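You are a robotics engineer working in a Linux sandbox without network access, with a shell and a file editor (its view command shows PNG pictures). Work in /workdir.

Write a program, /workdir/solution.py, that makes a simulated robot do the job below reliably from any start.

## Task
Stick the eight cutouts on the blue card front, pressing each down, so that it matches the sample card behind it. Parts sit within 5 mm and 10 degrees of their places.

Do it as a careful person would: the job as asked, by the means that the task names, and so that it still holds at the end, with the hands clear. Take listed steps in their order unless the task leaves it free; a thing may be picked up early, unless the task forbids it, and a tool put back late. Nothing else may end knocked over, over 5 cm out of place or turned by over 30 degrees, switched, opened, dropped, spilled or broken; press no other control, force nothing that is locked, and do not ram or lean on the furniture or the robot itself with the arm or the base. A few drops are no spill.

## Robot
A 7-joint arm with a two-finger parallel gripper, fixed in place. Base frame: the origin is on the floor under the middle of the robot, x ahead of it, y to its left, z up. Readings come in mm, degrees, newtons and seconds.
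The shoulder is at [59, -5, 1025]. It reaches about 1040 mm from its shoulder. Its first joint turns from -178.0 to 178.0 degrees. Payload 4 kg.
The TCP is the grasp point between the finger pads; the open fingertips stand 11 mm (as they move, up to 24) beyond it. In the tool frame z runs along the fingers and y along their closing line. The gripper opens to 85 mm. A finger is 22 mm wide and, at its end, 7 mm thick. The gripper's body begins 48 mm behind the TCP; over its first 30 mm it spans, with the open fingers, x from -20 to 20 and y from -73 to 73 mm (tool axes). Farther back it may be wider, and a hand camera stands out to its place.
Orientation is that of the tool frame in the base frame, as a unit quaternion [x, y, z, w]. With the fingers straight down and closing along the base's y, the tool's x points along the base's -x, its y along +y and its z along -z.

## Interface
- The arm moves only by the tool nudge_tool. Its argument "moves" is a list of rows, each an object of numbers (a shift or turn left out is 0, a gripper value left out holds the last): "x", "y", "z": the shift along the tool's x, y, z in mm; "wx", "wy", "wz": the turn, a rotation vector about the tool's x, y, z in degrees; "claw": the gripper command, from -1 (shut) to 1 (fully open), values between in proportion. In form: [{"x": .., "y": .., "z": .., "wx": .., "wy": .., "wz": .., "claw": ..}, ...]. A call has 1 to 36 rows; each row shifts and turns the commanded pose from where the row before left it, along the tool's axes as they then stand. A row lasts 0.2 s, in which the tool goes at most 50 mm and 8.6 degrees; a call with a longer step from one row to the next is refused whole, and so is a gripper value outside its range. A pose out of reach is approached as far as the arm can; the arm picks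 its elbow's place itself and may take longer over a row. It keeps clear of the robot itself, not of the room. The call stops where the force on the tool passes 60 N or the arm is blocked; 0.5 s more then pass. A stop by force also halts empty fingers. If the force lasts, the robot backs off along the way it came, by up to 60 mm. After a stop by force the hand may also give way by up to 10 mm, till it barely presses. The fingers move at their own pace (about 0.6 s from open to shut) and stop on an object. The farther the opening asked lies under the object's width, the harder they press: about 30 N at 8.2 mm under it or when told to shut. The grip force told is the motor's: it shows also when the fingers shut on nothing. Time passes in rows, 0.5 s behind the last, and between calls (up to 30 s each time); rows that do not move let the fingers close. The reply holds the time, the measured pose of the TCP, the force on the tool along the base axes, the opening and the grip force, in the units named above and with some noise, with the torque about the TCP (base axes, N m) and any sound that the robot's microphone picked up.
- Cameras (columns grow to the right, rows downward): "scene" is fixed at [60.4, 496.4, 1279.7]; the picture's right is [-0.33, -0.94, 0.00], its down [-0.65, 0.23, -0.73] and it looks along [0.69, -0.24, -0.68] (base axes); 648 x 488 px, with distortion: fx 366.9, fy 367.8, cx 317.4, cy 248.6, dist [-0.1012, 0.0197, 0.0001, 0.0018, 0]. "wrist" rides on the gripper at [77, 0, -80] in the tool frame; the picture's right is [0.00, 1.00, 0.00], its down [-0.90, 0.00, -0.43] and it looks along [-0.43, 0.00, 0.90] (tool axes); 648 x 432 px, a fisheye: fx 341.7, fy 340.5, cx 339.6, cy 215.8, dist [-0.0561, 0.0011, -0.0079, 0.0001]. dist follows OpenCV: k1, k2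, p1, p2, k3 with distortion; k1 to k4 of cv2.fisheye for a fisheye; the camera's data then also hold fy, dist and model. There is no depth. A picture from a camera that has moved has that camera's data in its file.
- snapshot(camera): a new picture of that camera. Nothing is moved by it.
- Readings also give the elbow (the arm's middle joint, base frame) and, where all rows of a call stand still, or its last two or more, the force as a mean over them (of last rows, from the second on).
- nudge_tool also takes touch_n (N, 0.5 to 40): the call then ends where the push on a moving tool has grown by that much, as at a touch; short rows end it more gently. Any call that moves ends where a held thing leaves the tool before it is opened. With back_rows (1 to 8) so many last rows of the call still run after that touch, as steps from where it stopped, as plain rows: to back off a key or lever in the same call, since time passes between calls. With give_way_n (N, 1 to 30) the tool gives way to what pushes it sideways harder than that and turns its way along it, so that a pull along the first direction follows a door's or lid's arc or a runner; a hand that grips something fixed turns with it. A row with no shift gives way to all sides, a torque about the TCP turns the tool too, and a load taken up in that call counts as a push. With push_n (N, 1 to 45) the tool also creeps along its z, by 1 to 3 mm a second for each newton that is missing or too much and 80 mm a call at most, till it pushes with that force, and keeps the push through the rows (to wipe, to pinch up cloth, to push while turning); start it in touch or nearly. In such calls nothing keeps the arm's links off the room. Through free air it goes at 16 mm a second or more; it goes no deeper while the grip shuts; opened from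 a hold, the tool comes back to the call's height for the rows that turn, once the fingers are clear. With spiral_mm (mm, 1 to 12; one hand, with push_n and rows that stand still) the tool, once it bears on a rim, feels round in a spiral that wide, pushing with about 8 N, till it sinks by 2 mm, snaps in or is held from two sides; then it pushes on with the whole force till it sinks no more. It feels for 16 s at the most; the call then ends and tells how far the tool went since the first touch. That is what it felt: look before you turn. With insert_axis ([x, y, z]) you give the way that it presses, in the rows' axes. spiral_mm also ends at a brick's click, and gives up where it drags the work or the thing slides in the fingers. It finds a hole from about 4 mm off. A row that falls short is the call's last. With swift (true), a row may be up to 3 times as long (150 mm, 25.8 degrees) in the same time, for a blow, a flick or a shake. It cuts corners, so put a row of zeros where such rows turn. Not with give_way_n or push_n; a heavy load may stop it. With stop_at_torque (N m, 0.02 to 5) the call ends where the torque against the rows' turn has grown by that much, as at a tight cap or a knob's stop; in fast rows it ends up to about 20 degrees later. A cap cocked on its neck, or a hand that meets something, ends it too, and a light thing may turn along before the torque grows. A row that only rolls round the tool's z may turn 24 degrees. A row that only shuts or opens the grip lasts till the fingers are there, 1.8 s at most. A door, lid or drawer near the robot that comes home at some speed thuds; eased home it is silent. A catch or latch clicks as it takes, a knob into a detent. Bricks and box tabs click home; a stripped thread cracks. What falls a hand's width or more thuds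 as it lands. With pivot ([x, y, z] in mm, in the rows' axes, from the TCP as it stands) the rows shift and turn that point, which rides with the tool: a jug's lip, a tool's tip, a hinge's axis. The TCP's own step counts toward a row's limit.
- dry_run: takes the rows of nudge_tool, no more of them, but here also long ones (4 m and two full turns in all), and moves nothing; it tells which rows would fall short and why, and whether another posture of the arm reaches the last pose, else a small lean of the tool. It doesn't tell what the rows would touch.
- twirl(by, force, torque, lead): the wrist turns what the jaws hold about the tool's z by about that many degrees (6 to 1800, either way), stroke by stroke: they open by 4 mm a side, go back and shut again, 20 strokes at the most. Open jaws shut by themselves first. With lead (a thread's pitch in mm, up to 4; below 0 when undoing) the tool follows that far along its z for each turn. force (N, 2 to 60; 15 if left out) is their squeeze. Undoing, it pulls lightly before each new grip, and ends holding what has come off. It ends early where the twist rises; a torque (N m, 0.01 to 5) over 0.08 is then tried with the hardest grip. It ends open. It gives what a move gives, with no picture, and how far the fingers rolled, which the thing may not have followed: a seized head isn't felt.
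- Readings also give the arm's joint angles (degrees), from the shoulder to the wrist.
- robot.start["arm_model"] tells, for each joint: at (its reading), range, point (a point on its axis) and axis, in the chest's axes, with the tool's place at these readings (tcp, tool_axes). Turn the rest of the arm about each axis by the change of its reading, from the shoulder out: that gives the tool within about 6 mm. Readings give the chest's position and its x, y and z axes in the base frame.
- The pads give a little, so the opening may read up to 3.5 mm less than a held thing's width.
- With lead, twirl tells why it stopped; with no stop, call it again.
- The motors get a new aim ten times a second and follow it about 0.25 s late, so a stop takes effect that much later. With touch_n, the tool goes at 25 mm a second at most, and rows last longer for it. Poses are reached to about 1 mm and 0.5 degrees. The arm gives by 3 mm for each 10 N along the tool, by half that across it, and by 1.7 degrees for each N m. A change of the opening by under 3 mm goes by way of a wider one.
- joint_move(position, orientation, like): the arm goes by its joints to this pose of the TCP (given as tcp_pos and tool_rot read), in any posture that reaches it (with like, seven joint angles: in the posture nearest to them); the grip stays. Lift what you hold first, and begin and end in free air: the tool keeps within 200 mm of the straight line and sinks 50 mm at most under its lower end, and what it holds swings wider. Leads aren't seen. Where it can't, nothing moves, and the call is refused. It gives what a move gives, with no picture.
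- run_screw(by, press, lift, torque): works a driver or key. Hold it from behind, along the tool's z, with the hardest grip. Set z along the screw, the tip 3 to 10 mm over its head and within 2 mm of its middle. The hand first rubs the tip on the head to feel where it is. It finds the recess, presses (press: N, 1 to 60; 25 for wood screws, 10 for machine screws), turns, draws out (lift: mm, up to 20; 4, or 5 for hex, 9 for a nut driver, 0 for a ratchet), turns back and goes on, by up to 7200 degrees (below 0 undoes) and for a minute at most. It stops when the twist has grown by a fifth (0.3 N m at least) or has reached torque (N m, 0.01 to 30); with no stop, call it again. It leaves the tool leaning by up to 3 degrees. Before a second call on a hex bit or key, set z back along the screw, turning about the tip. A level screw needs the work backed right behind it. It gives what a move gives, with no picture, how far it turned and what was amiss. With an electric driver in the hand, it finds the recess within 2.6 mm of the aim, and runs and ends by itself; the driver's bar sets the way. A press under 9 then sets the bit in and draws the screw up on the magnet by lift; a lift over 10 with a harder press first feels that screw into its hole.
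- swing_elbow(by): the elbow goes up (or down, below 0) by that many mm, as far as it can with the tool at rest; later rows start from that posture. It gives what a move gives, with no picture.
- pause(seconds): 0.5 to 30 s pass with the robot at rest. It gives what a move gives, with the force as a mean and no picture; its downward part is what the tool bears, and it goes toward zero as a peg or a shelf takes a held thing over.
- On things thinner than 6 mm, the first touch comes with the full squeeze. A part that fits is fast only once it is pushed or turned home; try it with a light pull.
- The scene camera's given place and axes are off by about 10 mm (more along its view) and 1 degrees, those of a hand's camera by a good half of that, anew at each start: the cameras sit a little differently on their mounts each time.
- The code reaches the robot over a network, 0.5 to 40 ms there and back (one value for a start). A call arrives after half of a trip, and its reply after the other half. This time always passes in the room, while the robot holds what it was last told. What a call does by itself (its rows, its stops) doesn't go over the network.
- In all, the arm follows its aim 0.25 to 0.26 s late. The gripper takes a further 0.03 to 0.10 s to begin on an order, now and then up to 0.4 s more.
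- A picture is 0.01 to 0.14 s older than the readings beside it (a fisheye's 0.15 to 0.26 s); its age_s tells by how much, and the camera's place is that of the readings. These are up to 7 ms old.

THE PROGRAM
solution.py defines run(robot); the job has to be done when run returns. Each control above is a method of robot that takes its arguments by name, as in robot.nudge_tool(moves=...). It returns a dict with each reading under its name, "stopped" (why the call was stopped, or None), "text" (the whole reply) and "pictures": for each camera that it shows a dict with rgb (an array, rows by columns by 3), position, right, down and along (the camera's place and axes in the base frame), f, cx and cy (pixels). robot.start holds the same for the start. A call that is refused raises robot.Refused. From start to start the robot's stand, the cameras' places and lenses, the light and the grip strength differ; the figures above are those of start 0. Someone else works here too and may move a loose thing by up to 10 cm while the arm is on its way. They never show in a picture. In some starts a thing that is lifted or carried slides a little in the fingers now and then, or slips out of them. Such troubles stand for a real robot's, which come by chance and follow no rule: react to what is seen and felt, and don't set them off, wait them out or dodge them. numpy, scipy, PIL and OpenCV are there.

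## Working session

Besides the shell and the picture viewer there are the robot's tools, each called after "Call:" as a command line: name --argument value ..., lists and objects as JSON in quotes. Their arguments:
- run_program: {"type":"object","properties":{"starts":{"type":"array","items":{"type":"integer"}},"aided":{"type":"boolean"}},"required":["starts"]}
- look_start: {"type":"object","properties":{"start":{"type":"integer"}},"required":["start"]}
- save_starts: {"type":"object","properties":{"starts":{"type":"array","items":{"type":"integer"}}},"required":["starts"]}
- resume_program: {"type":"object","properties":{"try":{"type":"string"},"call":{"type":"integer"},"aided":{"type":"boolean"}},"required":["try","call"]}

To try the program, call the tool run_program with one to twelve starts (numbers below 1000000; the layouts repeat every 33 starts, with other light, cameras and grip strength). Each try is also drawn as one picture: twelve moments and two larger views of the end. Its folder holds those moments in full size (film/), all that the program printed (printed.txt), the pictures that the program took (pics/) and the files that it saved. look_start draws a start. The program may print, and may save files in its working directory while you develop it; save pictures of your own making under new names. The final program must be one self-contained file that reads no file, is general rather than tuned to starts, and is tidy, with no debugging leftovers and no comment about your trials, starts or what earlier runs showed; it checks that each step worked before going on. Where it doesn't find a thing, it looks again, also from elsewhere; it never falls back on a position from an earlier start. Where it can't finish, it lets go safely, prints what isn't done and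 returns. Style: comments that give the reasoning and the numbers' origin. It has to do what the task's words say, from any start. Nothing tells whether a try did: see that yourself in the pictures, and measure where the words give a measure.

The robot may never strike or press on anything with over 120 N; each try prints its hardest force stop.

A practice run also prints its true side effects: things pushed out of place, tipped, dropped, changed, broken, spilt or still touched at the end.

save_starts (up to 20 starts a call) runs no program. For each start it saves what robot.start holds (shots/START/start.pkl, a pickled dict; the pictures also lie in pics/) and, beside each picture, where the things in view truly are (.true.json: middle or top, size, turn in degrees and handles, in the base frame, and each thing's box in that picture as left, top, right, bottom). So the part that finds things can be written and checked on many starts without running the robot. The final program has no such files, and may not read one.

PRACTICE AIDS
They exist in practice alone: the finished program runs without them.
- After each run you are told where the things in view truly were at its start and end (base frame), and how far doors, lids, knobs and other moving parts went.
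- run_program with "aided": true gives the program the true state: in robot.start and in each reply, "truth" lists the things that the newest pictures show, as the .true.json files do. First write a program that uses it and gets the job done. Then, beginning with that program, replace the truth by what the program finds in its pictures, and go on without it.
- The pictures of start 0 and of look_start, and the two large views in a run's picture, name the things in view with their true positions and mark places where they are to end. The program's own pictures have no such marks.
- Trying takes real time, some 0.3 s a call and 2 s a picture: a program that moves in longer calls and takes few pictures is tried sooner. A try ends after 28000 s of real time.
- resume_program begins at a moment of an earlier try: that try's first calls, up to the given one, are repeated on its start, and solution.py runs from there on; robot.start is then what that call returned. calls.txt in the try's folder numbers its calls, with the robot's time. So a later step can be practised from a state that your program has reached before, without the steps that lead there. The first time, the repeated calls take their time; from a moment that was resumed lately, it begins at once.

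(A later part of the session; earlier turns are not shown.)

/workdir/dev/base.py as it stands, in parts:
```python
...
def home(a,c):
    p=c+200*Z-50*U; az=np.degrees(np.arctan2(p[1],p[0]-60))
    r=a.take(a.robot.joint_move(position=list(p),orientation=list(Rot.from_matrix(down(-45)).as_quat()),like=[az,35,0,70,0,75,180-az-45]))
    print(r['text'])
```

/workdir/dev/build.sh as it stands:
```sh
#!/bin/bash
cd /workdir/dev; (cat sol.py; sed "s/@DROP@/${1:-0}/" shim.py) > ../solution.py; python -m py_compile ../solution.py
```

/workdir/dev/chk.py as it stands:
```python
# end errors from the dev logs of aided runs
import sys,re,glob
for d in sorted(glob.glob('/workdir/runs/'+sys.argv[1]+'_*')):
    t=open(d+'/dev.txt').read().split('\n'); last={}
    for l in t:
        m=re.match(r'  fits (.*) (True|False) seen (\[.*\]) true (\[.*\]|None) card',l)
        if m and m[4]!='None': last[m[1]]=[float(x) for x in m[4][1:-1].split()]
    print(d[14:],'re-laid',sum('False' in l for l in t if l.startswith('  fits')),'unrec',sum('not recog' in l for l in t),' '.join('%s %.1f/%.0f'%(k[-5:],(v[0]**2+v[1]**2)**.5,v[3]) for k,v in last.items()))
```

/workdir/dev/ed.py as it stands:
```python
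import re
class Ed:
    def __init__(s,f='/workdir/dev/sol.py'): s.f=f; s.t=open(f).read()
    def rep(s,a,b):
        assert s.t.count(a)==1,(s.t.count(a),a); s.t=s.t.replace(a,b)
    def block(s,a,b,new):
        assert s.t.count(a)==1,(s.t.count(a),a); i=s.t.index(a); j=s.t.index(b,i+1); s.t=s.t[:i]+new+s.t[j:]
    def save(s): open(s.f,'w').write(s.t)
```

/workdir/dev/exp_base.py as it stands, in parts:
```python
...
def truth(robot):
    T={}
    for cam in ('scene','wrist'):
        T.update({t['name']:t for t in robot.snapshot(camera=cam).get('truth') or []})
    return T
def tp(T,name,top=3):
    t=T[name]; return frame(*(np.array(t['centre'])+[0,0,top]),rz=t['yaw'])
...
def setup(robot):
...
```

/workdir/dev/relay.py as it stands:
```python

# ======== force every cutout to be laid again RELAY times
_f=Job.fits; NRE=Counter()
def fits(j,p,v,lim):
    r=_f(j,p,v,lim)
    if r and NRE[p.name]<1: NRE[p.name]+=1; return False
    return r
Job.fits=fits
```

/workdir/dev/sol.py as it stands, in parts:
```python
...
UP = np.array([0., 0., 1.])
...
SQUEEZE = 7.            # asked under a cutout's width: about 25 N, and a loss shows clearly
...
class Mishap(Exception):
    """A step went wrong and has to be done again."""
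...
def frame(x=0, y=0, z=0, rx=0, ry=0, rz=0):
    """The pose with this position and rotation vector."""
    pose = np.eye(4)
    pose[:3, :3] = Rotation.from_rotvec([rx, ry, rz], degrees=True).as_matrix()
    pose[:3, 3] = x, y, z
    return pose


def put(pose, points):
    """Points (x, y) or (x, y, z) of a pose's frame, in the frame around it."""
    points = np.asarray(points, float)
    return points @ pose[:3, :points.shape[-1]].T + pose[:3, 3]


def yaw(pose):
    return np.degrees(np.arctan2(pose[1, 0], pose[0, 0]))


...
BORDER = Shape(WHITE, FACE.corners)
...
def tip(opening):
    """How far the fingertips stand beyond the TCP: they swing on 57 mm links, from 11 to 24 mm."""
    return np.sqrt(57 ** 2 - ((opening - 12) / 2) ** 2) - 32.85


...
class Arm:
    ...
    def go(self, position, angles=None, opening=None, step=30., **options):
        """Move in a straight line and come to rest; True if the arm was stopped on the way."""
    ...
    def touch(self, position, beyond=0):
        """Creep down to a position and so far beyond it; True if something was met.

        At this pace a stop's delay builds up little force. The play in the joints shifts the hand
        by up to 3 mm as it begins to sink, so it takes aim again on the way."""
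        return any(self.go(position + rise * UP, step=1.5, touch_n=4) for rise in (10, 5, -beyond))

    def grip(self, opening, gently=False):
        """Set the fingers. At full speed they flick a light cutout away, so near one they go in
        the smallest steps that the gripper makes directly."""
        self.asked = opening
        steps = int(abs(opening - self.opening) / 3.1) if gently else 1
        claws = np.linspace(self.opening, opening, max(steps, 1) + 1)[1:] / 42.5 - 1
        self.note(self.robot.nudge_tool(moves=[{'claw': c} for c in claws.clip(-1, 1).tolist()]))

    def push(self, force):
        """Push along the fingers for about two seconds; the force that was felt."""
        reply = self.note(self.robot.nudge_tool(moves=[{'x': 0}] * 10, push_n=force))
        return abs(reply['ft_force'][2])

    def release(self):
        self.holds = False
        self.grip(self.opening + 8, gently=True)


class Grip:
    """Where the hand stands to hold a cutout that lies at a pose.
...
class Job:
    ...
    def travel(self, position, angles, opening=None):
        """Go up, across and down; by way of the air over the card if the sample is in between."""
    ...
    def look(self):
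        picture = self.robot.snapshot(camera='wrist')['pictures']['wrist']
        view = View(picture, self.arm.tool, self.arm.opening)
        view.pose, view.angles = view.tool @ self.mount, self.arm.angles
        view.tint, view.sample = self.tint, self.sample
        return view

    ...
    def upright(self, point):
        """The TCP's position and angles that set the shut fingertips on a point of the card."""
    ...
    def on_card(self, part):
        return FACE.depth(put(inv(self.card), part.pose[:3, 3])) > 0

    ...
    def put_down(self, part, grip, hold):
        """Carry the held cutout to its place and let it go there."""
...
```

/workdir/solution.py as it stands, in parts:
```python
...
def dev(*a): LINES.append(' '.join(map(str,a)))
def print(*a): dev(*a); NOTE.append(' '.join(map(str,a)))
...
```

```bash
cd /workdir; cat dev/exp_base.py; cat dev/exp4.py; sed -n 240,262p runs/047_start86/calls.txt; grep -h "hand: seen" runs/0{3,4}*/dev.txt | grep -v "749.0, 751" | wc -l; grep -l "cardz \[7[67]" runs/*/dev.txt
```

```text
# ================= EXPERIMENT
np.set_printoptions(precision=1, suppress=True, linewidth=200)
def truth(robot):
    T={}
    for cam in ('scene','wrist'):
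        T.update({t['name']:t for t in robot.snapshot(camera=cam).get('truth') or []})
    return T
def tp(T,name,top=3):
    t=T[name]; return frame(*(np.array(t['centre'])+[0,0,top]),rz=t['yaw'])
def show(T,tag):
    print(tag,' | '.join('%s %s %s t%s'%(k.replace(' cutout','')[-6:],[int(c) for c in t['centre']],int(t['yaw']),t.get('tilt')) for k,t in T.items() if 'sample' not in k and 'board' not in k))
def setup(robot):
    st=dict(robot.start); 
    r=robot.pause(seconds=.5); r2=robot.snapshot(camera='wrist')
    robot.start.update(r); robot.start['pictures']=r2['pictures']; robot.start.setdefault('chest position',[0,0,1025])
    job=Job(robot); T=truth(robot); job.card=tp(T,'blue card front',1)
    job.P={p.name:p for p in job.parts}
    for p in job.parts:
        if p.name+' cutout' in T: p.pose=tp(T,p.name+' cutout'); p.place=inv(job.card)@p.pose
    return job,T
def shove(job,name,contact,direction,z,n=8,step=1.):
    """contact: (u,v) of the rim point on the card; direction: degrees in the card frame"""
    arm=job.arm; robot=job.robot
    d=put(frame(rz=yaw(job.card)+direction),(1,0))
    ang=np.array([arm.heading(yaw(job.card)+direction-90,job.card[:3,3]),0,0])
    if abs((ang[0]-(yaw(job.card)+direction-90)+180)%360-180)>1: ang[0]=arm.heading(yaw(job.card)+direction+90,job.card[:3,3])
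    pos=put(job.card,(*contact,z))-put(hand((0,0,0),ang),[0,0,tip(0)])-d*(7+2.5)
    job.travel(pos+15*UP,ang,0); arm.touch(pos)
    f0=np.array(robot.pause(seconds=.5)['ft_force']); F=[]
    for i in range(n):
        arm.go(pos+d*step*(i+1),step=1); f=np.array(robot.pause(seconds=.5)['ft_force'])-f0; F.append(-f@d)
    T=truth(robot); arm.go(pos-d*2); arm.go(pos+25*UP)
    t=tp(T,name+' cutout'); c=tp(T,'blue card front',1)
    print(name,'force',np.array(F),'moved on card',(inv(c)@t)[:2,3]-job.P[name].place[:2,3])
def fine(job,name,local,direction,z,n=28,step=.3,tag=''):
    """local: rim point in the part's frame; direction in the card frame"""
    arm=job.arm; robot=job.robot
    T=truth(robot); t0=tp(T,name+' cutout'); c0=tp(T,'blue card front',1)
    d=put(frame(rz=yaw(job.card)+direction),(1,0))
    ang=np.array([arm.heading(yaw(job.card)+direction-90,job.card[:3,3]),0,0])
    if abs((ang[0]-(yaw(job.card)+direction-90)+180)%360-180)>1: ang[0]=arm.heading(yaw(job.card)+direction+90,job.card[:3,3])
    pos=put(t0,local); pos[2]=job.card[2,3]+z; pos=pos-put(hand((0,0,0),ang),[0,0,tip(0)])-d*(7+1.5)
    job.travel(pos+15*UP,ang,0); arm.touch(pos)
    f0=np.array(robot.nudge_tool(moves=[{'x':0}]*20)['mean force']); F=[]; X=[]; Z=[]
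    loc=(d*step)@arm.tool[:3,:3]; texts=set()
    for i in range(n):
        r=robot.nudge_tool(moves=[dict(zip('xyz',loc.tolist()))]+[{'x':0}]*10); arm.note(r)
        f=np.array(r['mean force'])-f0; F.append(-f@d); Z.append(f[2]); X.append((arm.position-pos)@d)
        if F[-1]>6 or max(F)-F[-1]>1.5: break
        if 'sound' in r['text'] or 'hear' in r['text']: print(i,r['text'][-200:])
    T=truth(robot); arm.go(pos-d*2); arm.go(pos+25*UP)
    t=tp(T,name+' cutout'); c=tp(T,'blue card front',1)
    print(tag,name,'F',np.array(F),'maxZ %.1f'%np.abs(Z).max(),'x %.1f'%X[-1],'moved',(inv(c)@t)[:2,3]-(inv(c0)@t0)[:2,3],'card',(inv(c0)@c)[:2,3])
def press(job,name,force,rows=10,local=(0,0)):
    arm=job.arm; robot=job.robot; t=tp(truth(robot),name+' cutout')
    pos,ang=job.upright(put(t,local)); job.travel(pos+12*UP,ang,0); s=arm.touch(pos-8*UP)
    r=robot.nudge_tool(moves=[{'x':0}]*rows,push_n=force); arm.note(r)
    print('press',name,force,s,r['ft_force']); arm.go(arm.position+12*UP,step=3)
    return r
def tilt_test(job,name='turtle body',way=(0,0,-90),gap=2.2):
    arm=job.arm; robot=job.robot
    T=truth(robot); p=job.P[name]; p.pose=tp(T,name+' cutout'); c0=tp(T,'blue card front',1)
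    before={k:inv(c0)@tp(T,k) for k in T if 'cutout' in k}
    g=Grip(arm,p,p.pose,way,0); pos=g.position+.6*UP
    job.travel(pos+22*UP,g.angles,g.width+2*gap); print('touch',arm.touch(pos))
    for w in np.arange(g.width+2*gap-3.1,g.width-6,-3.1):
        arm.note(robot.nudge_tool(moves=[{'claw':w/42.5-1}]+[{'x':0}]*4)); print(w,arm.opening,arm.position-pos)
    print('open',arm.opening,g.width)
    arm.go(arm.position+12*UP,step=1.5); T=truth(robot); show(T,'lifted')
    if T['blue card front']['centre'][2]<755: return False
    arm.go(arm.position+140*UP,step=8)
    arm.go(arm.position,arm.angles+[0,0,75],step=8); robot.pause(seconds=3); T2=truth(robot); c=T2['blue card front']
    print('card',c['centre'][2],'tilt',c['tilt'],{k[:-7]:(t['tilt'],round(norm(np.subtract(t['centre'],c['centre']))-norm(np.subtract(T[k]['centre'],T['blue card front']['centre'])))) for k,t in T2.items() if k in T and k[:-7] in job.P}); return True
def follow(job,name,local,direction,z):
    arm=job.arm; robot=job.robot
    def tr(): return {t['name']:t for t in robot.snapshot(camera='wrist')['truth']}
    d=put(frame(rz=yaw(job.card)+direction),(1,0))
    ang=np.array([arm.heading(yaw(job.card)+direction-90,job.card[:3,3]),0,0])
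    if abs((ang[0]-(yaw(job.card)+direction-90)+180)%360-180)>1: ang[0]=arm.heading(yaw(job.card)+direction+90,job.card[:3,3])
    pos=put(job.P[name].pose,local); pos[2]=job.card[2,3]+z; pos=pos-put(hand((0,0,0),ang),[0,0,tip(0)])-d*(7+4)
    job.travel(pos+15*UP,ang,0); T0=dict(truth(robot)); s=arm.touch(pos)
    loc=(d*.6)@arm.tool[:3,:3]; out='?'; n=name+' cutout'; H=[]
    for i in range(20):
        arm.note(robot.nudge_tool(moves=[dict(zip('xyz',loc.tolist()))]+[{'x':0}]*2))
        if i<2: continue
        T=tr()
        if n not in T or 'blue card front' not in T: T=truth(robot)
        dp,dc=((np.array(T[k]['centre'])-T0[k]['centre'])@d for k in (n,'blue card front'))
        H.append((round(dp,1),round(dc,1)))
        if dc>1.2 and dp>.5: out='BONDED'; break
        if dp-dc>2: out='LOOSE'; break
    arm.go(arm.position-d*3); arm.go(arm.position+25*UP)
    print(name,out,'touch',s,[(float(a),float(b)) for a,b in H[-4:]])
def bonds(job):
    follow(job,'wave',(0,12),-90,2.5)
    follow(job,'greeting',(0,-9),90,8.5)
    follow(job,'fish',(2.6,9.8),-90,2.)
    follow(job,'seashell',(0,-9.4),90,8.5)
    follow(job,'turtle shell',(0,18.2),-90,8.5)
    follow(job,'sand bank',(10,-14),90,2.5)
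    follow(job,'wave',(0,12),-90,2.5)
    follow(job,'seaweed',(7.5,4),180,2.)
    follow(job,'seaweed',(-7.5,-4),0,2.)
def centre(arm,pos):
    for i in range(8):
        e=pos-arm.position
        if norm(e)<.4: break
        loc=(.7*e)@arm.tool[:3,:3]; arm.note(arm.robot.nudge_tool(moves=[dict(zip('xyz',loc.tolist()))]+[{'x':0}]*2))
def tilt_test(job,name,way,gap=3.,off=0):
    arm=job.arm; robot=job.robot
    T=truth(robot); p=job.P[name]; p.pose=tp(T,name+' cutout')
    g=Grip(arm,p,p.pose,way,0); pos=g.position+1.2*UP+off*g.jaw[:3,1]
    job.travel(pos+22*UP,g.angles,g.width+2*gap); centre(arm,pos+12*UP); print('touch',arm.touch(pos)); centre(arm,pos)
    for w in np.arange(g.width+2*gap-3.05,g.width-5,-3.05):
        r=arm.note(robot.nudge_tool(moves=[{'claw':w/42.5-1}]+[{'x':0}]*6)); print('%.1f'%w,arm.opening,(arm.position-pos)@g.jaw[:3,:3],np.array(r['mean force'])@g.jaw[:3,:3])
    arm.go(arm.position+12*UP,step=1.5); T=truth(robot); show(T,'lifted')
    if T['blue card front']['centre'][2]<755: return False
    arm.go(arm.position+140*UP,step=8)
    arm.go(arm.position,arm.angles+[0,0,75],step=8); robot.pause(seconds=3); T2=truth(robot); c=T2['blue card front']
    print('card',c['centre'][2],'tilt',c['tilt'],{k[:-7]:(t['tilt'],round(norm(np.subtract(t['centre'],c['centre']))-norm(np.subtract(T[k]['centre'],T['blue card front']['centre'])))) for k,t in T2.items() if k in T and k[:-7] in job.P}); return True
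def lift_test(job,name,way,tag,gap=4.,lift=6):
    arm=job.arm; robot=job.robot
    def tr(): return {t['name']:t for t in robot.snapshot(camera='wrist')['truth']}
    T=tr(); p=job.P[name]; p.pose=tp(T,name+' cutout')
    g=Grip(arm,p,p.pose,way,0); pos=g.position+1.2*UP
    job.travel(pos+22*UP,g.angles,g.width+2*gap); centre(arm,pos+10*UP); s=arm.touch(pos); centre(arm,pos); F=[]
    for w in np.arange(g.width+2*gap-3.05,g.width-6.5,-3.05):
        r=arm.note(robot.nudge_tool(moves=[{'claw':w/42.5-1}]+[{'x':0}]*4)); F.append((np.array(r['mean force'])@g.jaw[:3,:3])[1])
    Z=[]
    for i in range(lift):
        r=arm.note(robot.nudge_tool(moves=[{'z':-1}]+[{'x':0}]*6)); Z.append(r['mean force'][2])
    T=tr(); up=T['blue card front']['centre'][2]-750
    print(tag,'CARD UP',up,'part z',T[name+' cutout']['centre'][2],'side',np.array(F),'fz',np.array(Z))
    if up>1:
        centre(arm,pos+2.5*UP); centre(arm,pos+.5*UP)
        arm.go(arm.position,arm.angles+[6,0,0]); arm.go(arm.position,arm.angles-[6,0,0]); arm.go(pos+6*UP); T=tr()
        print('   after twist card up',T['blue card front']['centre'][2]-750)
    centre(arm,pos+1.5*UP); arm.grip(g.width+8,gently=True); arm.go(pos+25*UP)
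def press2(job,name,force,rows=10,step=3,local=(0,0)):
    arm=job.arm; robot=job.robot; t=tp({t['name']:t for t in robot.snapshot(camera='wrist')['truth']},name+' cutout')
    pos,ang=job.upright(put(t,local)); job.travel(pos+22*UP,ang,0); s=arm.touch(pos-8*UP)
    r=arm.note(robot.nudge_tool(moves=[{'x':0}]*rows,**(dict(push_n=force) if force else {})))
    f=np.array(r['mean force']); arm.go(arm.position+12*UP,step=step); return 'press %s %s'%(force,f)
def tilt2(job,name,way,gap=3.):
    arm=job.arm; robot=job.robot
    T=truth(robot); p=job.P[name]; p.pose=tp(T,name+' cutout')
    g=Grip(arm,p,p.pose,way,0); pos=g.position+1.2*UP
    job.travel(pos+22*UP,g.angles,g.width+2*gap); centre(arm,pos+12*UP)
    for h in (8,6,4,2,0):
        centre(arm,pos+h*UP); f=robot.nudge_tool(moves=[{'x':0}]*3)['mean force']
        if f[2]>1.5: print(name,'blocked at',h); arm.go(pos+25*UP); return False
    F=[]
    for w in np.arange(g.width+2*gap-3.05,g.width-5.5,-3.05):
        r=arm.note(robot.nudge_tool(moves=[{'claw':w/42.5-1}]+[{'x':0}]*4)); F.append((np.array(r['mean force'])@g.jaw[:3,:3])[1])
    Z=[]
    for i in range(8):
        r=arm.note(robot.nudge_tool(moves=[{'z':-1}]+[{'x':0}]*6)); Z.append(r['mean force'][2])
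    T=truth(robot); up=T['blue card front']['centre'][2]-750
    print(name,'CARD UP',up,'part z',T[name+' cutout']['centre'][2],'side',np.array(F),'fz',np.array(Z))
    if up<2:
        centre(arm,pos+1.5*UP); arm.grip(g.width+2*gap,gently=True); arm.go(pos+25*UP); return False
    arm.go(arm.position+10*UP,step=1); arm.go(arm.position+70*UP,step=2)
    roll=75 if abs((arm.angles[0]-yaw(job.card)+180)%360-180)<45 else 0
    for k in range(20): arm.go(arm.position+2*UP,arm.angles+[0,3.5,0])
    robot.pause(seconds=3); T2=truth(robot); c=T2['blue card front']
    print('card',c['centre'][2],'tilt',c['tilt'],{k[:-7]:(t['tilt'],round(norm(np.subtract(t['centre'],c['centre']))-norm(np.subtract(T[k]['centre'],T['blue card front']['centre'])))) for k,t in T2.items() if k in T and k[:-7] in job.P}); return True
def lift2(job,name,way,tag,gap=1.7):
    arm=job.arm; robot=job.robot
    def tr(): return {t['name']:t for t in robot.snapshot(camera='wrist')['truth']}
    T=tr(); p=job.P[name]; p.pose=tp(T,name+' cutout')
    g=Grip(arm,p,p.pose,way,0); pos=g.position+1.2*UP
    job.travel(pos+22*UP,g.angles,g.width+2*gap); centre(arm,pos+12*UP)
    for h in (8,6,4,2,0):
        centre(arm,pos+h*UP); f=robot.nudge_tool(moves=[{'x':0}]*3)['mean force']
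        if f[2]>1.5: print(name,'blocked at',h); arm.go(pos+25*UP); return False
    for w in np.arange(g.width+2*gap-3.05,g.width-6.5,-3.05):
        r=arm.note(robot.nudge_tool(moves=[{'claw':w/42.5-1}]+[{'x':0}]*4))
    for i in range(4): r=arm.note(robot.nudge_tool(moves=[{'z':-1}]+[{'x':0}]*3))
    T=tr(); up=T['blue card front']['centre'][2]-750
    print(tag,'CARD UP',up,'part z',T[name+' cutout']['centre'][2])
    if up>1:
        centre(arm,pos+2.5*UP); centre(arm,pos+.7*UP)
        arm.go(arm.position,arm.angles+[5,0,0]); arm.go(pos+3*UP); arm.go(arm.position,arm.angles-[5,0,0])
    centre(arm,pos+1.8*UP); arm.grip(g.width+2*gap,gently=True); arm.go(pos+25*UP)
def trial(job,way,pitch,rng,home):
    arm=job.arm; robot=job.robot; p=job.P['seaweed']; n='seaweed cutout'
    def tr():
        T={t['name']:t for t in robot.snapshot(camera='wrist')['truth']}
        return T if n in T else truth(robot)
    T=tr(); t=tp(T,n)
    if T[n]['tilt']>3: print('tilted, stop'); return False
    err=frame(*rng.normal(0,.9,2),rng.normal(0,.5),rz=rng.normal(0,1.5))
    g=Grip(arm,p,t@err,way,pitch)
    job.travel(g.position+22*UP,g.angles,g.width+12); s=arm.touch(g.position)
    if s: arm.go(arm.position+(.5+tip(g.width)-tip(g.width+12))*UP)
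    arm.grip(g.width-SQUEEZE,gently=True); w=arm.opening; hold=inv(arm.tool)@t
    arm.go(arm.position+10*UP,step=3); T=tr(); d=inv(arm.tool@hold)@tp(T,n)
    print(way,pitch,'err',err[:3,3],'touch',s,'dw %.1f'%(w-g.width),'in hand',d[:3,3],round(yaw(d)),'tilt',T[n]['tilt'],'z',t[2,3])
    if abs(w-g.width)<4:
        now=tp(T,n); heading=arm.angles[0]+yaw(home)-yaw(now)
        pos=home[:3,3]-put(frame(rz=heading-arm.angles[0]),now[:3,3]-arm.position)
        arm.go(np.r_[pos[:2],arm.position[2]],[heading,pitch,0]); arm.touch(pos,beyond=2)
    arm.release(); arm.go(arm.position+20*UP); return True
def run(robot):
    job,T=setup(robot); rng=np.random.default_rng(0); home=job.P['seaweed'].pose.copy(); arm=job.arm
    for way in [(0,0,0)]*8+[(0,0,180)]*4:
        pitch=next(q for q in sorted(range(-30,31,3),key=abs) if (g:=Grip(arm,job.P['seaweed'],home,way,q)) and arm.reaches(g.position+40*UP,g.angles))
        if not trial(job,way,pitch,rng,home): break
240 442.6 s nudge_tool
241 444.9 s nudge_tool
242 447.8 s nudge_tool
243 447.8 s snapshot
244 449.3 s nudge_tool
245 449.3 s snapshot
246 451.0 s nudge_tool
247 451.0 s snapshot
248 454.2 s nudge_tool
249 455.3 s nudge_tool
250 458.0 s nudge_tool
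251 459.7 s nudge_tool
252 461.2 s nudge_tool
253 463.0 s nudge_tool
254 464.1 s nudge_tool
255 465.8 s nudge_tool
256 467.3 s nudge_tool
257 468.6 s nudge_tool
258 469.8 s nudge_tool
259 469.8 s snapshot
260 471.0 s nudge_tool
261 473.7 s nudge_tool
262 475.4 s nudge_tool
48
runs/039_start55/dev.txt
runs/039_start57/dev.txt
runs/039_start61/dev.txt
runs/046_start79/dev.txt
runs/047_start86/dev.txt
```

```bash
cd /workdir/dev; cat > exp5.py <<'E'
def peel(job,name,way,mode,dz,home,pressed):
    arm=job.arm; robot=job.robot; p=job.P[name]; n=name+' cutout'
    def tr():
        T={t['name']:t for t in robot.snapshot(camera='wrist')['truth']}
        return T if n in T and 'blue card front' in T else truth(robot)
    T=tr(); t=tp(T,n)
    if pressed:
        pos,ang=job.upright(t[:3,3]); job.travel(pos+22*UP,ang,0); arm.touch(pos,beyond=8); arm.push(12); arm.go(arm.position+12*UP,step=3)
    g=Grip(arm,p,t,way,0); g.position[2]+=dz; op=min(g.width+12,85)
    job.travel(g.position+22*UP,g.angles,op); s=arm.touch(g.position)
    if s: arm.go(arm.position+(.5+tip(g.width)-tip(op))*UP)
    arm.grip(g.width-SQUEEZE,gently=True); z0=arm.position[2]; a0=arm.angles.copy(); p0=arm.position.copy()
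    f=robot.nudge_tool(moves=[{'x':0}]*4)['mean force'][2]
    tw=np.array([min(np.degrees(3/p.radius),8),0,0]); zs=[]
    if mode in 'AC': arm.go(arm.position,arm.angles+tw); zs.append(arm.position[2]-z0); tw=-tw
    if mode in 'BC':
        arm.go(arm.position+1.3*UP); zs.append(arm.position[2]-z0); arm.go(arm.position,arm.angles+tw); zs.append(arm.position[2]-z0)
    arm.go(arm.position+10*UP,step=3,touch_n=20); T2=tr(); up=T2['blue card front']['centre'][2]-750
    moved={k[:-7]:(np.subtract(T2[k]['centre'],T[k]['centre']).astype(int).tolist(),T2[k]['yaw']-T[k]['yaw']) for k in T2 if k in T and k!=n and k[:-7] in job.P and (norm(np.subtract(T2[k]['centre'],T[k]['centre']))>2.5 or abs(T2[k]['yaw']-T[k]['yaw'])>1.5)}
    print(name,mode,'dz',dz,'pressed',pressed,'touch',s,'fz %.1f'%f,'z',np.array(zs),'CARD UP' if up>2 else 'ok',up,'card yaw',T2['blue card front']['yaw'],'' if up>2 else moved)
    if up>2:
        arm.go(p0+4*UP); arm.go(p0+2*UP); arm.go(p0+1.2*UP)
        arm.go(arm.position,arm.angles+[8,0,0]); arm.go(arm.position,arm.angles-[8,0,0]); arm.go(p0+10*UP); T2=tr()
        print('    second try',T2['blue card front']['centre'][2]-750)
    now=tp(T2,n); heading=arm.angles[0]+yaw(home)-yaw(now)
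    pos=home[:3,3]-put(frame(rz=heading-arm.angles[0]),now[:3,3]-arm.position)
    arm.go(np.r_[pos[:2],arm.position[2]+4],[heading,0,0]); arm.touch(pos,beyond=8)
    arm.release(); arm.go(arm.position+25*UP)
def run(robot):
    job,T=setup(robot); home=job.card@frame(-3.5,2.6,6,rz=12)
    for dz in (0,-.7):
      for pressed in (0,1):
        for mode in 'ABC'*2:
            peel(job,'turtle body',(0,0,-90),mode,dz,home,pressed)
E
cat sol.py exp_base.py exp5.py > ../solution.py
```

```text
(no output)
```

Call:
resume_program --try "047_start86" --call 247 --aided true

```text
start 86: the program ran to its end; ended at 1257 s after 550 calls; force stops 0; side effects: none; picture: runs/048_start86/film.png
truly, at the start (base frame, mm): sand bank cutout middle [290.0, 410.0, 759.0], turned -45.0 degrees; wave cutout middle [594.0, 106.0, 759.0], turned -45.0 degrees; turtle body cutout middle [632.0, 181.0, 759.0], turned -45.0 degrees; seaweed cutout middle [696.0, 116.0, 759.0], turned -45.0 degrees; fish cutout middle [374.0, 432.0, 759.0], turned -45.0 degrees; turtle shell cutout middle [311.0, 495.0, 759.0], turned -45.0 degrees; greeting cutout middle [392.0, 513.0, 759.0], turned -45.0 degrees; seashell cutout middle [703.0, 215.0, 759.0], turned -45.0 degrees; blue card front middle [474.0, 290.0, 750.0], turned -45.0 degrees; card project board middle [509.0, 325.0, 748.0], turned -45.0 degrees; sample card middle [583.0, 399.0, 807.0], turned -45.0 degrees
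truly, at the end (base frame, mm): sand bank cutout middle [444.0, 260.0, 754.0], turned -45.0 degrees; wave cutout middle [498.0, 332.0, 754.0], turned -41.0 degrees; turtle body cutout middle [474.0, 294.0, 754.0], turned -34.0 degrees; seaweed cutout middle [427.0, 339.0, 754.0], turned -45.0 degrees; fish cutout middle [375.0, 432.0, 759.0], turned -45.0 degrees; turtle shell cutout middle [312.0, 495.0, 759.0], turned -45.0 degrees; greeting cutout middle [393.0, 513.0, 759.0], turned -45.0 degrees; seashell cutout middle [704.0, 216.0, 759.0], turned -45.0 degrees; blue card front middle [474.0, 290.0, 750.0], turned -45.0 degrees; card project board middle [510.0, 326.0, 748.0], turned -45.0 degrees; sample card middle [583.0, 400.0, 807.0], turned -45.0 degrees
turtle body A dz 0 pressed 0 touch False fz -0.1 z [0.] ok 0.0 card yaw -45.0 {}
turtle body B dz 0 pressed 0 touch False fz 0.5 z [1.  1.4] ok 0.0 card yaw -45.0 {}
turtle body C dz 0 pressed 0 touch False fz 2.8 z [-0.3  0.9  0.6] ok 0.0 card yaw -45.0 {}
turtle body A dz 0 pressed 0 touch False fz 0.6 z [-0.1] ok 0.0 card yaw -45.0 {}
turtle body B dz 0 pressed 0 touch False fz 0.6 z [0.6 0.6] ok 0.0 card yaw -45.0 {}
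turtle body C dz 0 pressed 0 touch False fz 0.6 z [0.  0.7 0.6] ok 0.0 card yaw -45.0 {}
turtle body A dz 0 pressed 1 touch False fz 0.4 z [0.1] ok 0.0 card yaw -45.0 {}
turtle body B dz 0 pressed 1 touch False fz 2.6 z [0. 0.] ok 0.0 card yaw -45.0 {}
turtle body C dz 0 pressed 1 touch False fz 2.4 z [-0.2  0.6  0.6] ok 0.0 card yaw -45.0 {}
turtle body A dz 0 pressed 1 touch False fz 2.5 z [-0.2] ok 0.0 card yaw -45.0 {}
turtle body B dz 0 pressed 1 touch False fz 0.7 z [0.8 1.1] ok 0.0 card yaw -45.0 {}
turtle body C dz 0 pressed 1 touch False fz 0.7 z [0.  1.  0.7] ok 0.0 card yaw -45.0 {}
turtle body A dz -0.7 pressed 0 touch False fz 2.5 z [-0.1] ok 0.0 card yaw -45.0 {}
turtle body B dz -0.7 pressed 0 touch False fz 0.6 z [0.8 0.9] ok 0.0 card yaw -45.0 {}
turtle body C dz -0.7 pressed 0 touch False fz 2.6 z [0.4 1.  1.1] ok 0.0 card yaw -45.0 {}
turtle body A dz -0.7 pressed 0 touch False fz 0.6 z [-0.1] ok 0.0 card yaw -45.0 {}
turtle body B dz -0.7 pressed 0 touch False fz 0.5 z [1.  1.4] ok 0.0 card yaw -45.0 {}
turtle body C dz -0.7 pressed 0 touch False fz 2.8 z [0.  0.  0.3] ok 0.0 card yaw -45.0 {}
turtle body A dz -0.7 pressed 1 touch False fz 2.5 z [-0.4] ok 0.0 card yaw -45.0 {}
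turtle body B dz -0.7 pressed 1 touch False fz 0.7 z [0.8 1.2] ok 0.0 card yaw -45.0 {}
turtle body C dz -0.7 pressed 1 touch False fz 2.6 z [-0.2  0.   0. ] ok 0.0 card yaw -45.0 {}
turtle body A dz -0.7 pressed 1 touch False fz 0.5 z [0.1] CARD UP 9.0 card yaw -45.0 
    second try 0.0
turtle body B dz -0.7 pressed 1 touch False fz 0.6 z [0.6 0.6] ok 0.0 card yaw -45.0 {}
turtle body C dz -0.7 pressed 1 touch False fz 0.6 z [0. 0. 0.] ok 0.0 card yaw -45.0 {}
```

```bash
cd /workdir/dev; python - <<'E'
from ed import Ed
e=Ed()
e.block('''        hold = inv(arm.tool) @ part.pose
        if self.on_card(part):''','''    def put_down(self''','''        hold = inv(arm.tool) @ part.pose
        if self.on_card(part):
            self.peel(part)
        else:
            arm.lift(10)
        return hold

    def peel(self, part):
        """Lift a gripped cutout off the card, to which even setting it down has stuck it.

        The holders keep the card from turning, and a twist that moves the rim by 3 mm breaks the
        bond. It may catch again, and then the card comes up too and has to be put back."""
        arm, start = self.arm, self.arm.position + UP
        for side in (1, -1, -1, 1):
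            arm.go(start, step=3)
            arm.go(start, arm.angles + [side * min(np.degrees(3 / part.radius), 8), 0, 0])
            arm.lift(12)
            view = self.look()
            stayed, came = (refine(BORDER, [view], frame(z=rise) @ self.card, SEATED, (2, 1.5))[0]
                            for rise in (0, arm.position[2] - start[2] + .5))
            if stayed >= came:
                return
        raise Mishap('it does not come off the card')

''')
e.rep('''    def push(self, force):''','''    def lift(self, height):
        if self.go(self.position + height * UP, step=3, touch_n=20):
            raise Mishap('what the fingers hold does not come up')

    def push(self, force):''')
e.rep('''FLAT = 5, 5, .01, .01, .01, 10      # the slack of a fit that may only slide and turn on its plane
''','''FLAT = 5, 5, .01, .01, .01, 10      # the slack of a fit that may only slide and turn on its plane
SEATED = 2, 2, .01, .01, .01, 1     # the same for the card in its holders
''')
e.rep("refine(BORDER, [view], self.card, (2, 2, .01, .01, .01, 1), (3, 2, 1.5))","refine(BORDER, [view], self.card, SEATED, (3, 2, 1.5))")
e.save()
E
cat > relay2.py <<'E'

# ======== no twist at the first go, so that the card comes up; report the verdicts
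_peel=Job.peel; _go=Arm.go; _ref=refine; ST=dict(skip=0,on=False,job=None)
def peel(j,p):
    ST.update(skip=NOTWIST,on=True,job=j)
    try: _peel(j,p)
    finally: ST['on']=False
def go(a,position,angles=None,*r,**k):
    if ST['on'] and ST['skip'] and angles is not None: ST['skip']=0; angles=None
    return _go(a,position,angles,*r,**k)
def refine(*a):
    r=_ref(*a)
    if ST['on']: dev('  PEEL',CUR[0],'z %.1f share %.2f'%(a[2][2,3],r[0]),'true',TRUTH.get('blue card front',{}).get('foot_top_z'),TRUTH.get('blue card front',{}).get('yaw'))
    return r
Job.peel=peel; Arm.go=go
E
awk 'length>100' sol.py; ./build.sh 0; (cat relay.py; echo NOTWIST=1; cat relay2.py) >> ../solution.py
```

```text
(no output)
```

Call:
run_program --starts '[89,90]' --aided true

```text
start 89: the program ran to its end; ended at 901 s after 557 calls; force stops 0; side effects: none; picture: runs/049_start89/film.png
truly, at the start (base frame, mm): sand bank cutout middle [396.0, 375.0, 759.0], turned -45.0 degrees; wave cutout middle [700.0, 71.0, 759.0], turned -45.0 degrees; turtle body cutout middle [739.0, 145.0, 759.0], turned -45.0 degrees; seaweed cutout middle [802.0, 81.0, 759.0], turned -45.0 degrees; fish cutout middle [480.0, 396.0, 759.0], turned -45.0 degrees; turtle shell cutout middle [417.0, 460.0, 759.0], turned -45.0 degrees; greeting cutout middle [499.0, 477.0, 759.0], turned -45.0 degrees; seashell cutout middle [809.0, 180.0, 759.0], turned -45.0 degrees; blue card front middle [580.0, 255.0, 750.0], turned -45.0 degrees; card project board middle [615.0, 290.0, 748.0], turned -45.0 degrees
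truly, at the end (base frame, mm): sand bank cutout middle [550.0, 224.0, 754.0], turned -45.0 degrees; wave cutout middle [615.0, 287.0, 754.0], turned -45.0 degrees; turtle body cutout middle [579.0, 260.0, 754.0], turned -32.0 degrees; seaweed cutout middle [535.0, 303.0, 754.0], turned -44.0 degrees; fish cutout middle [627.0, 215.0, 754.0], turned -45.0 degrees; turtle shell cutout middle [576.0, 263.0, 760.0], turned -34.0 degrees; greeting cutout middle [525.0, 248.0, 760.0], turned -45.0 degrees; seashell cutout middle [585.0, 186.0, 760.0], turned -45.0 degrees; blue card front middle [581.0, 255.0, 750.0], turned -45.0 degrees; card project board middle [616.0, 290.0, 748.0], turned -45.0 degrees; sample card middle [690.0, 364.0, 807.0], turned -45.0 degrees
All eight cutouts are pressed down in their places.
cpu 59 pictures 87 fmax 14

start 90: the program ran to its end; ended at 899 s after 558 calls; force stops 0; side effects: none; picture: runs/049_start90/film.png
truly, at the start (base frame, mm): sand bank cutout middle [361.0, 410.0, 759.0], turned -45.0 degrees; wave cutout middle [665.0, 106.0, 759.0], turned -45.0 degrees; turtle body cutout middle [703.0, 181.0, 759.0], turned -45.0 degrees; seaweed cutout middle [767.0, 116.0, 759.0], turned -45.0 degrees; fish cutout middle [445.0, 432.0, 759.0], turned -45.0 degrees; turtle shell cutout middle [382.0, 495.0, 759.0], turned -45.0 degrees; greeting cutout middle [463.0, 513.0, 759.0], turned -45.0 degrees; seashell cutout middle [774.0, 215.0, 759.0], turned -45.0 degrees; blue card front middle [544.0, 290.0, 750.0], turned -45.0 degrees; card project board middle [580.0, 325.0, 748.0], turned -45.0 degrees; sample card middle [654.0, 399.0, 807.0], turned -45.0 degrees
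truly, at the end (base frame, mm): sand bank cutout middle [515.0, 258.0, 754.0], turned -45.0 degrees; wave cutout middle [578.0, 322.0, 754.0], turned -45.0 degrees; turtle body cutout middle [545.0, 295.0, 754.0], turned -32.0 degrees; seaweed cutout middle [499.0, 338.0, 754.0], turned -45.0 degrees; fish cutout middle [591.0, 251.0, 754.0], turned -45.0 degrees; turtle shell cutout middle [541.0, 298.0, 760.0], turned -34.0 degrees; greeting cutout middle [489.0, 282.0, 760.0], turned -45.0 degrees; seashell cutout middle [549.0, 221.0, 760.0], turned -46.0 degrees; blue card front middle [546.0, 290.0, 750.0], turned -45.0 degrees; card project board middle [580.0, 326.0, 748.0], turned -45.0 degrees; sample card middle [654.0, 399.0, 807.0], turned -45.0 degrees
All eight cutouts are pressed down in their places.
cpu 56 pictures 87 fmax 15
```

```bash
cd /workdir; for r in runs/049_*; do echo $r; grep -E "PEEL|Trying|Going" $r/dev.txt | cut -c1-120; done; python dev/chk.py 049
```

```text
runs/049_start89
  PEEL seaweed z 750.9 share 0.87 true [749.0, 751.0] -45.0
  PEEL seaweed z 763.4 share 0.11 true [749.0, 751.0] -45.0
  PEEL sand bank z 750.9 share 0.90 true [749.0, 751.0] -45.0
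  PEEL sand bank z 762.8 share 0.68 true [749.0, 751.0] -45.0
  PEEL wave z 750.9 share 0.88 true [749.0, 751.0] -45.0
  PEEL wave z 763.8 share 0.68 true [749.0, 751.0] -45.0
  PEEL turtle body z 750.9 share 0.38 true [762.0, 765.0] -45.0
  PEEL turtle body z 764.0 share 0.78 true [762.0, 765.0] -45.0
  PEEL turtle body z 750.9 share 0.80 true [749.0, 751.0] -45.0
  PEEL turtle body z 764.2 share 0.37 true [749.0, 751.0] -45.0
  PEEL fish z 750.9 share 0.66 true [749.0, 751.0] -45.0
  PEEL fish z 762.8 share 0.00 true [749.0, 751.0] -45.0
  PEEL turtle shell z 750.9 share 0.45 true [761.0, 763.0] -45.0
  PEEL turtle shell z 762.6 share 0.80 true [761.0, 763.0] -45.0
  PEEL turtle shell z 750.9 share 0.61 true [749.0, 754.0] -45.0
  PEEL turtle shell z 763.0 share 0.48 true [749.0, 754.0] -45.0
  PEEL greeting z 750.9 share 0.77 true [749.0, 751.0] -45.0
  PEEL greeting z 763.2 share 0.68 true [749.0, 751.0] -45.0
  PEEL seashell z 750.9 share 0.79 true [749.0, 751.0] -45.0
  PEEL seashell z 764.4 share 0.20 true [749.0, 751.0] -45.0
runs/049_start90
  PEEL seaweed z 751.0 share 0.78 true [749.0, 751.0] -45.0
  PEEL seaweed z 763.0 share 0.12 true [749.0, 751.0] -45.0
  PEEL sand bank z 751.0 share 0.91 true [749.0, 751.0] -45.0
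  PEEL sand bank z 764.4 share 0.57 true [749.0, 751.0] -45.0
  PEEL wave z 751.0 share 0.90 true [749.0, 751.0] -45.0
  PEEL wave z 764.2 share 0.66 true [749.0, 751.0] -45.0
  PEEL turtle body z 751.0 share 0.39 true [764.0, 766.0] -45.0
  PEEL turtle body z 765.2 share 0.81 true [764.0, 766.0] -45.0
  PEEL turtle body z 751.0 share 0.76 true [749.0, 751.0] -45.0
  PEEL turtle body z 761.3 share 0.41 true [749.0, 751.0] -45.0
  PEEL fish z 751.0 share 0.70 true [749.0, 751.0] -45.0
  PEEL fish z 762.3 share 0.02 true [749.0, 751.0] -45.0
  PEEL turtle shell z 751.0 share 0.53 true [762.0, 764.0] -45.0
  PEEL turtle shell z 763.9 share 0.94 true [762.0, 764.0] -45.0
  PEEL turtle shell z 751.0 share 0.67 true [749.0, 755.0] -45.0
  PEEL turtle shell z 760.5 share 0.65 true [749.0, 755.0] -45.0
  PEEL greeting z 751.0 share 0.95 true [749.0, 751.0] -45.0
  PEEL greeting z 764.5 share 0.61 true [749.0, 751.0] -45.0
  PEEL seashell z 751.0 share 0.74 true [749.0, 751.0] -45.0
  PEEL seashell z 763.5 share 0.45 true [749.0, 751.0] -45.0
049_start89 re-laid 0 unrec 0 aweed 2.1/1  bank 0.2/-0 wave 1.7/-1  body 1.3/0 fish 1.6/0 shell 0.7/-2 eting 1.3/-0 shell 0.9/-1
049_start90 re-laid 0 unrec 0 aweed 1.7/-0  bank 1.2/0 wave 0.8/-0  body 0.5/1 fish 0.9/0 shell 0.9/-2 eting 0.7/0 shell 0.8/-2
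```

```bash
cd /workdir; grep -n -A14 "def peel" dev/sol.py; for r in runs/049_*; do echo $r; grep -n -B3 -A12 "PEEL turtle shell" $r/dev.txt | cut -c1-150 | head -40; done
```

```text
1018:    def peel(self, part):
1019-        """Lift a gripped cutout off the card, to which even setting it down has stuck it.
1020-
1021-        The holders keep the card from turning, and a twist that moves the rim by 3 mm breaks the
1022-        bond. It may catch again, and then the card comes up too and has to be put back."""
1023-        arm, start = self.arm, self.arm.position + UP
1024-        for side in (1, -1, -1, 1):
1025-            arm.go(start, step=3)
1026-            arm.go(start, arm.angles + [side * min(np.degrees(3 / part.radius), 8), 0, 0])
1027-            arm.lift(12)
1028-            view = self.look()
1029-            stayed, came = (refine(BORDER, [view], frame(z=rise) @ self.card, SEATED, (2, 1.5))[0]
1030-                            for rise in (0, arm.position[2] - start[2] + .5))
1031-            if stayed >= came:
1032-                return
runs/049_start89
124-573s call 362 log 62 measure turtle shell err [-0.   0.3 -1.3  0.3] tilt 1 true 0 at [-7.3  1.6 10.8 12.5]
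125-  grip [0. 0. 0.] [-32.7   0.    0. ] gap 6 width 36.5
126-  touch 0 False [ 0.   0.2 -0.8] F [-0.3, 0.8, 0.9]
127:  PEEL turtle shell z 750.9 share 0.45 true [761.0, 763.0] -45.0
128:  PEEL turtle shell z 762.6 share 0.80 true [761.0, 763.0] -45.0
129:  PEEL turtle shell z 750.9 share 0.61 true [749.0, 754.0] -45.0
130:  PEEL turtle shell z 763.0 share 0.48 true [749.0, 754.0] -45.0
131-  held 35.8
132-  hand: seen [-0.4  0.4 -0.   0.5] true [-0.4  0.9  1.4 -0.3] 0 cardz [749.0, 754.0]
133-  touch 8 True [-0.1  0.1  1. ] F [-0.4, -1.7, 0.9]
134-  fits turtle shell True seen [-1.6 -0.3  0.  -0.3] true [-1.8 -0.   2.1 -1.1] card [581.3 254.5] -45.4
135-  touch 8 True [-0.1 -0.1  1.8] F [0.2, -0.8, 0.2]
136-  push 12.0 [-2.9, -1.9, 12.0] 788.2
137-  fits turtle shell True seen [-1.9 -0.2  0.  -0.2] true [-1.6  0.1  2.1 -1.1] card [582.1 254.5] -45.5
138-626s call 399 log 69 measure greeting err [-0.7  0.2 -0.1  0. ] tilt 1 true 0 at [-217.6   97.    11.     0.5]
139-  grip [0. 0. 0.] [-45.   0.   0.] gap 6 width 18.0
140-  touch 0 False [-0.3 -0.5 -0.6] F [-0.8, 0.4, 0.9]
141-  held 18.2
142-  hand: seen [-0.3 -0.6  0.  -0.1] true [-0.1 -0.5 -0.2 -0.3] 0 cardz [749.0, 754.0]
runs/049_start90
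124-572s call 363 log 62 measure turtle shell err [ 0.   0.3 -0.8  1. ] tilt 1 true 0 at [-7.7  1.6 11.2 12.2]
125-  grip [0. 0. 0.] [-33.   0.   0.] gap 6 width 36.5
126-  touch 0 False [ 0.7 -0.4 -0. ] F [0.1, 0.6, -0.6]
127:  PEEL turtle shell z 751.0 share 0.53 true [762.0, 764.0] -45.0
128:  PEEL turtle shell z 763.9 share 0.94 true [762.0, 764.0] -45.0
129:  PEEL turtle shell z 751.0 share 0.67 true [749.0, 755.0] -45.0
130:  PEEL turtle shell z 760.5 share 0.65 true [749.0, 755.0] -45.0
131-  held 36.3
132-  hand: seen [-0.1 -0.1  0.   0.4] true [-0.1 -0.5  0.2 -1.5] 0 cardz [749.0, 755.0]
133-  touch 8 True [-0.4  0.3  1.5] F [-0.9, -0.8, -0.3]
134-  fits turtle shell True seen [-0.4  1.   0.  -0.9] true [-0.6  1.1  2.  -2.2] card [543.9 289.4] -44.7
135-  touch 8 True [ 1.  -0.1  2.1] F [0.0, -0.2, 0.8]
136-  push 11.4 [-1.9, -1.3, 11.4] 786.8
137-  fits turtle shell True seen [-0.1  0.2  0.  -0.6] true [-0.2  0.2  0.  -2. ] card [544.9 290.4] -44.9
138-626s call 400 log 69 measure greeting err [ 0.1  0.2 -0.  -0.1] tilt 0 true 0 at [-215.2   99.9   11.    -0.2]
139-  grip [0. 0. 0.] [-45.1   0.    0. ] gap 6 width 18.0
140-  touch 0 False [ 0.7 -0.1 -0.3] F [0.2, -0.5, -1.0]
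141-  held 18.0
142-  hand: seen [-0.   0.5 -0.   0.4] true [ 0.5  0.9 -0.1  0.6] 0 cardz [749.0, 751.0]
```

```bash
cd /workdir/dev; python - <<'E'
from ed import Ed
e=Ed()
e.rep('''            if stayed >= came:
                return
''','''            # At the wrong height other edges pass for part of the border, so a clear lead is asked.
            if came < stayed + .2:
                return
''')
e.save()
E
awk 'length>100' sol.py; cp sol.py sol_v8.py; ./build.sh 1
```

```text
(no output)
```

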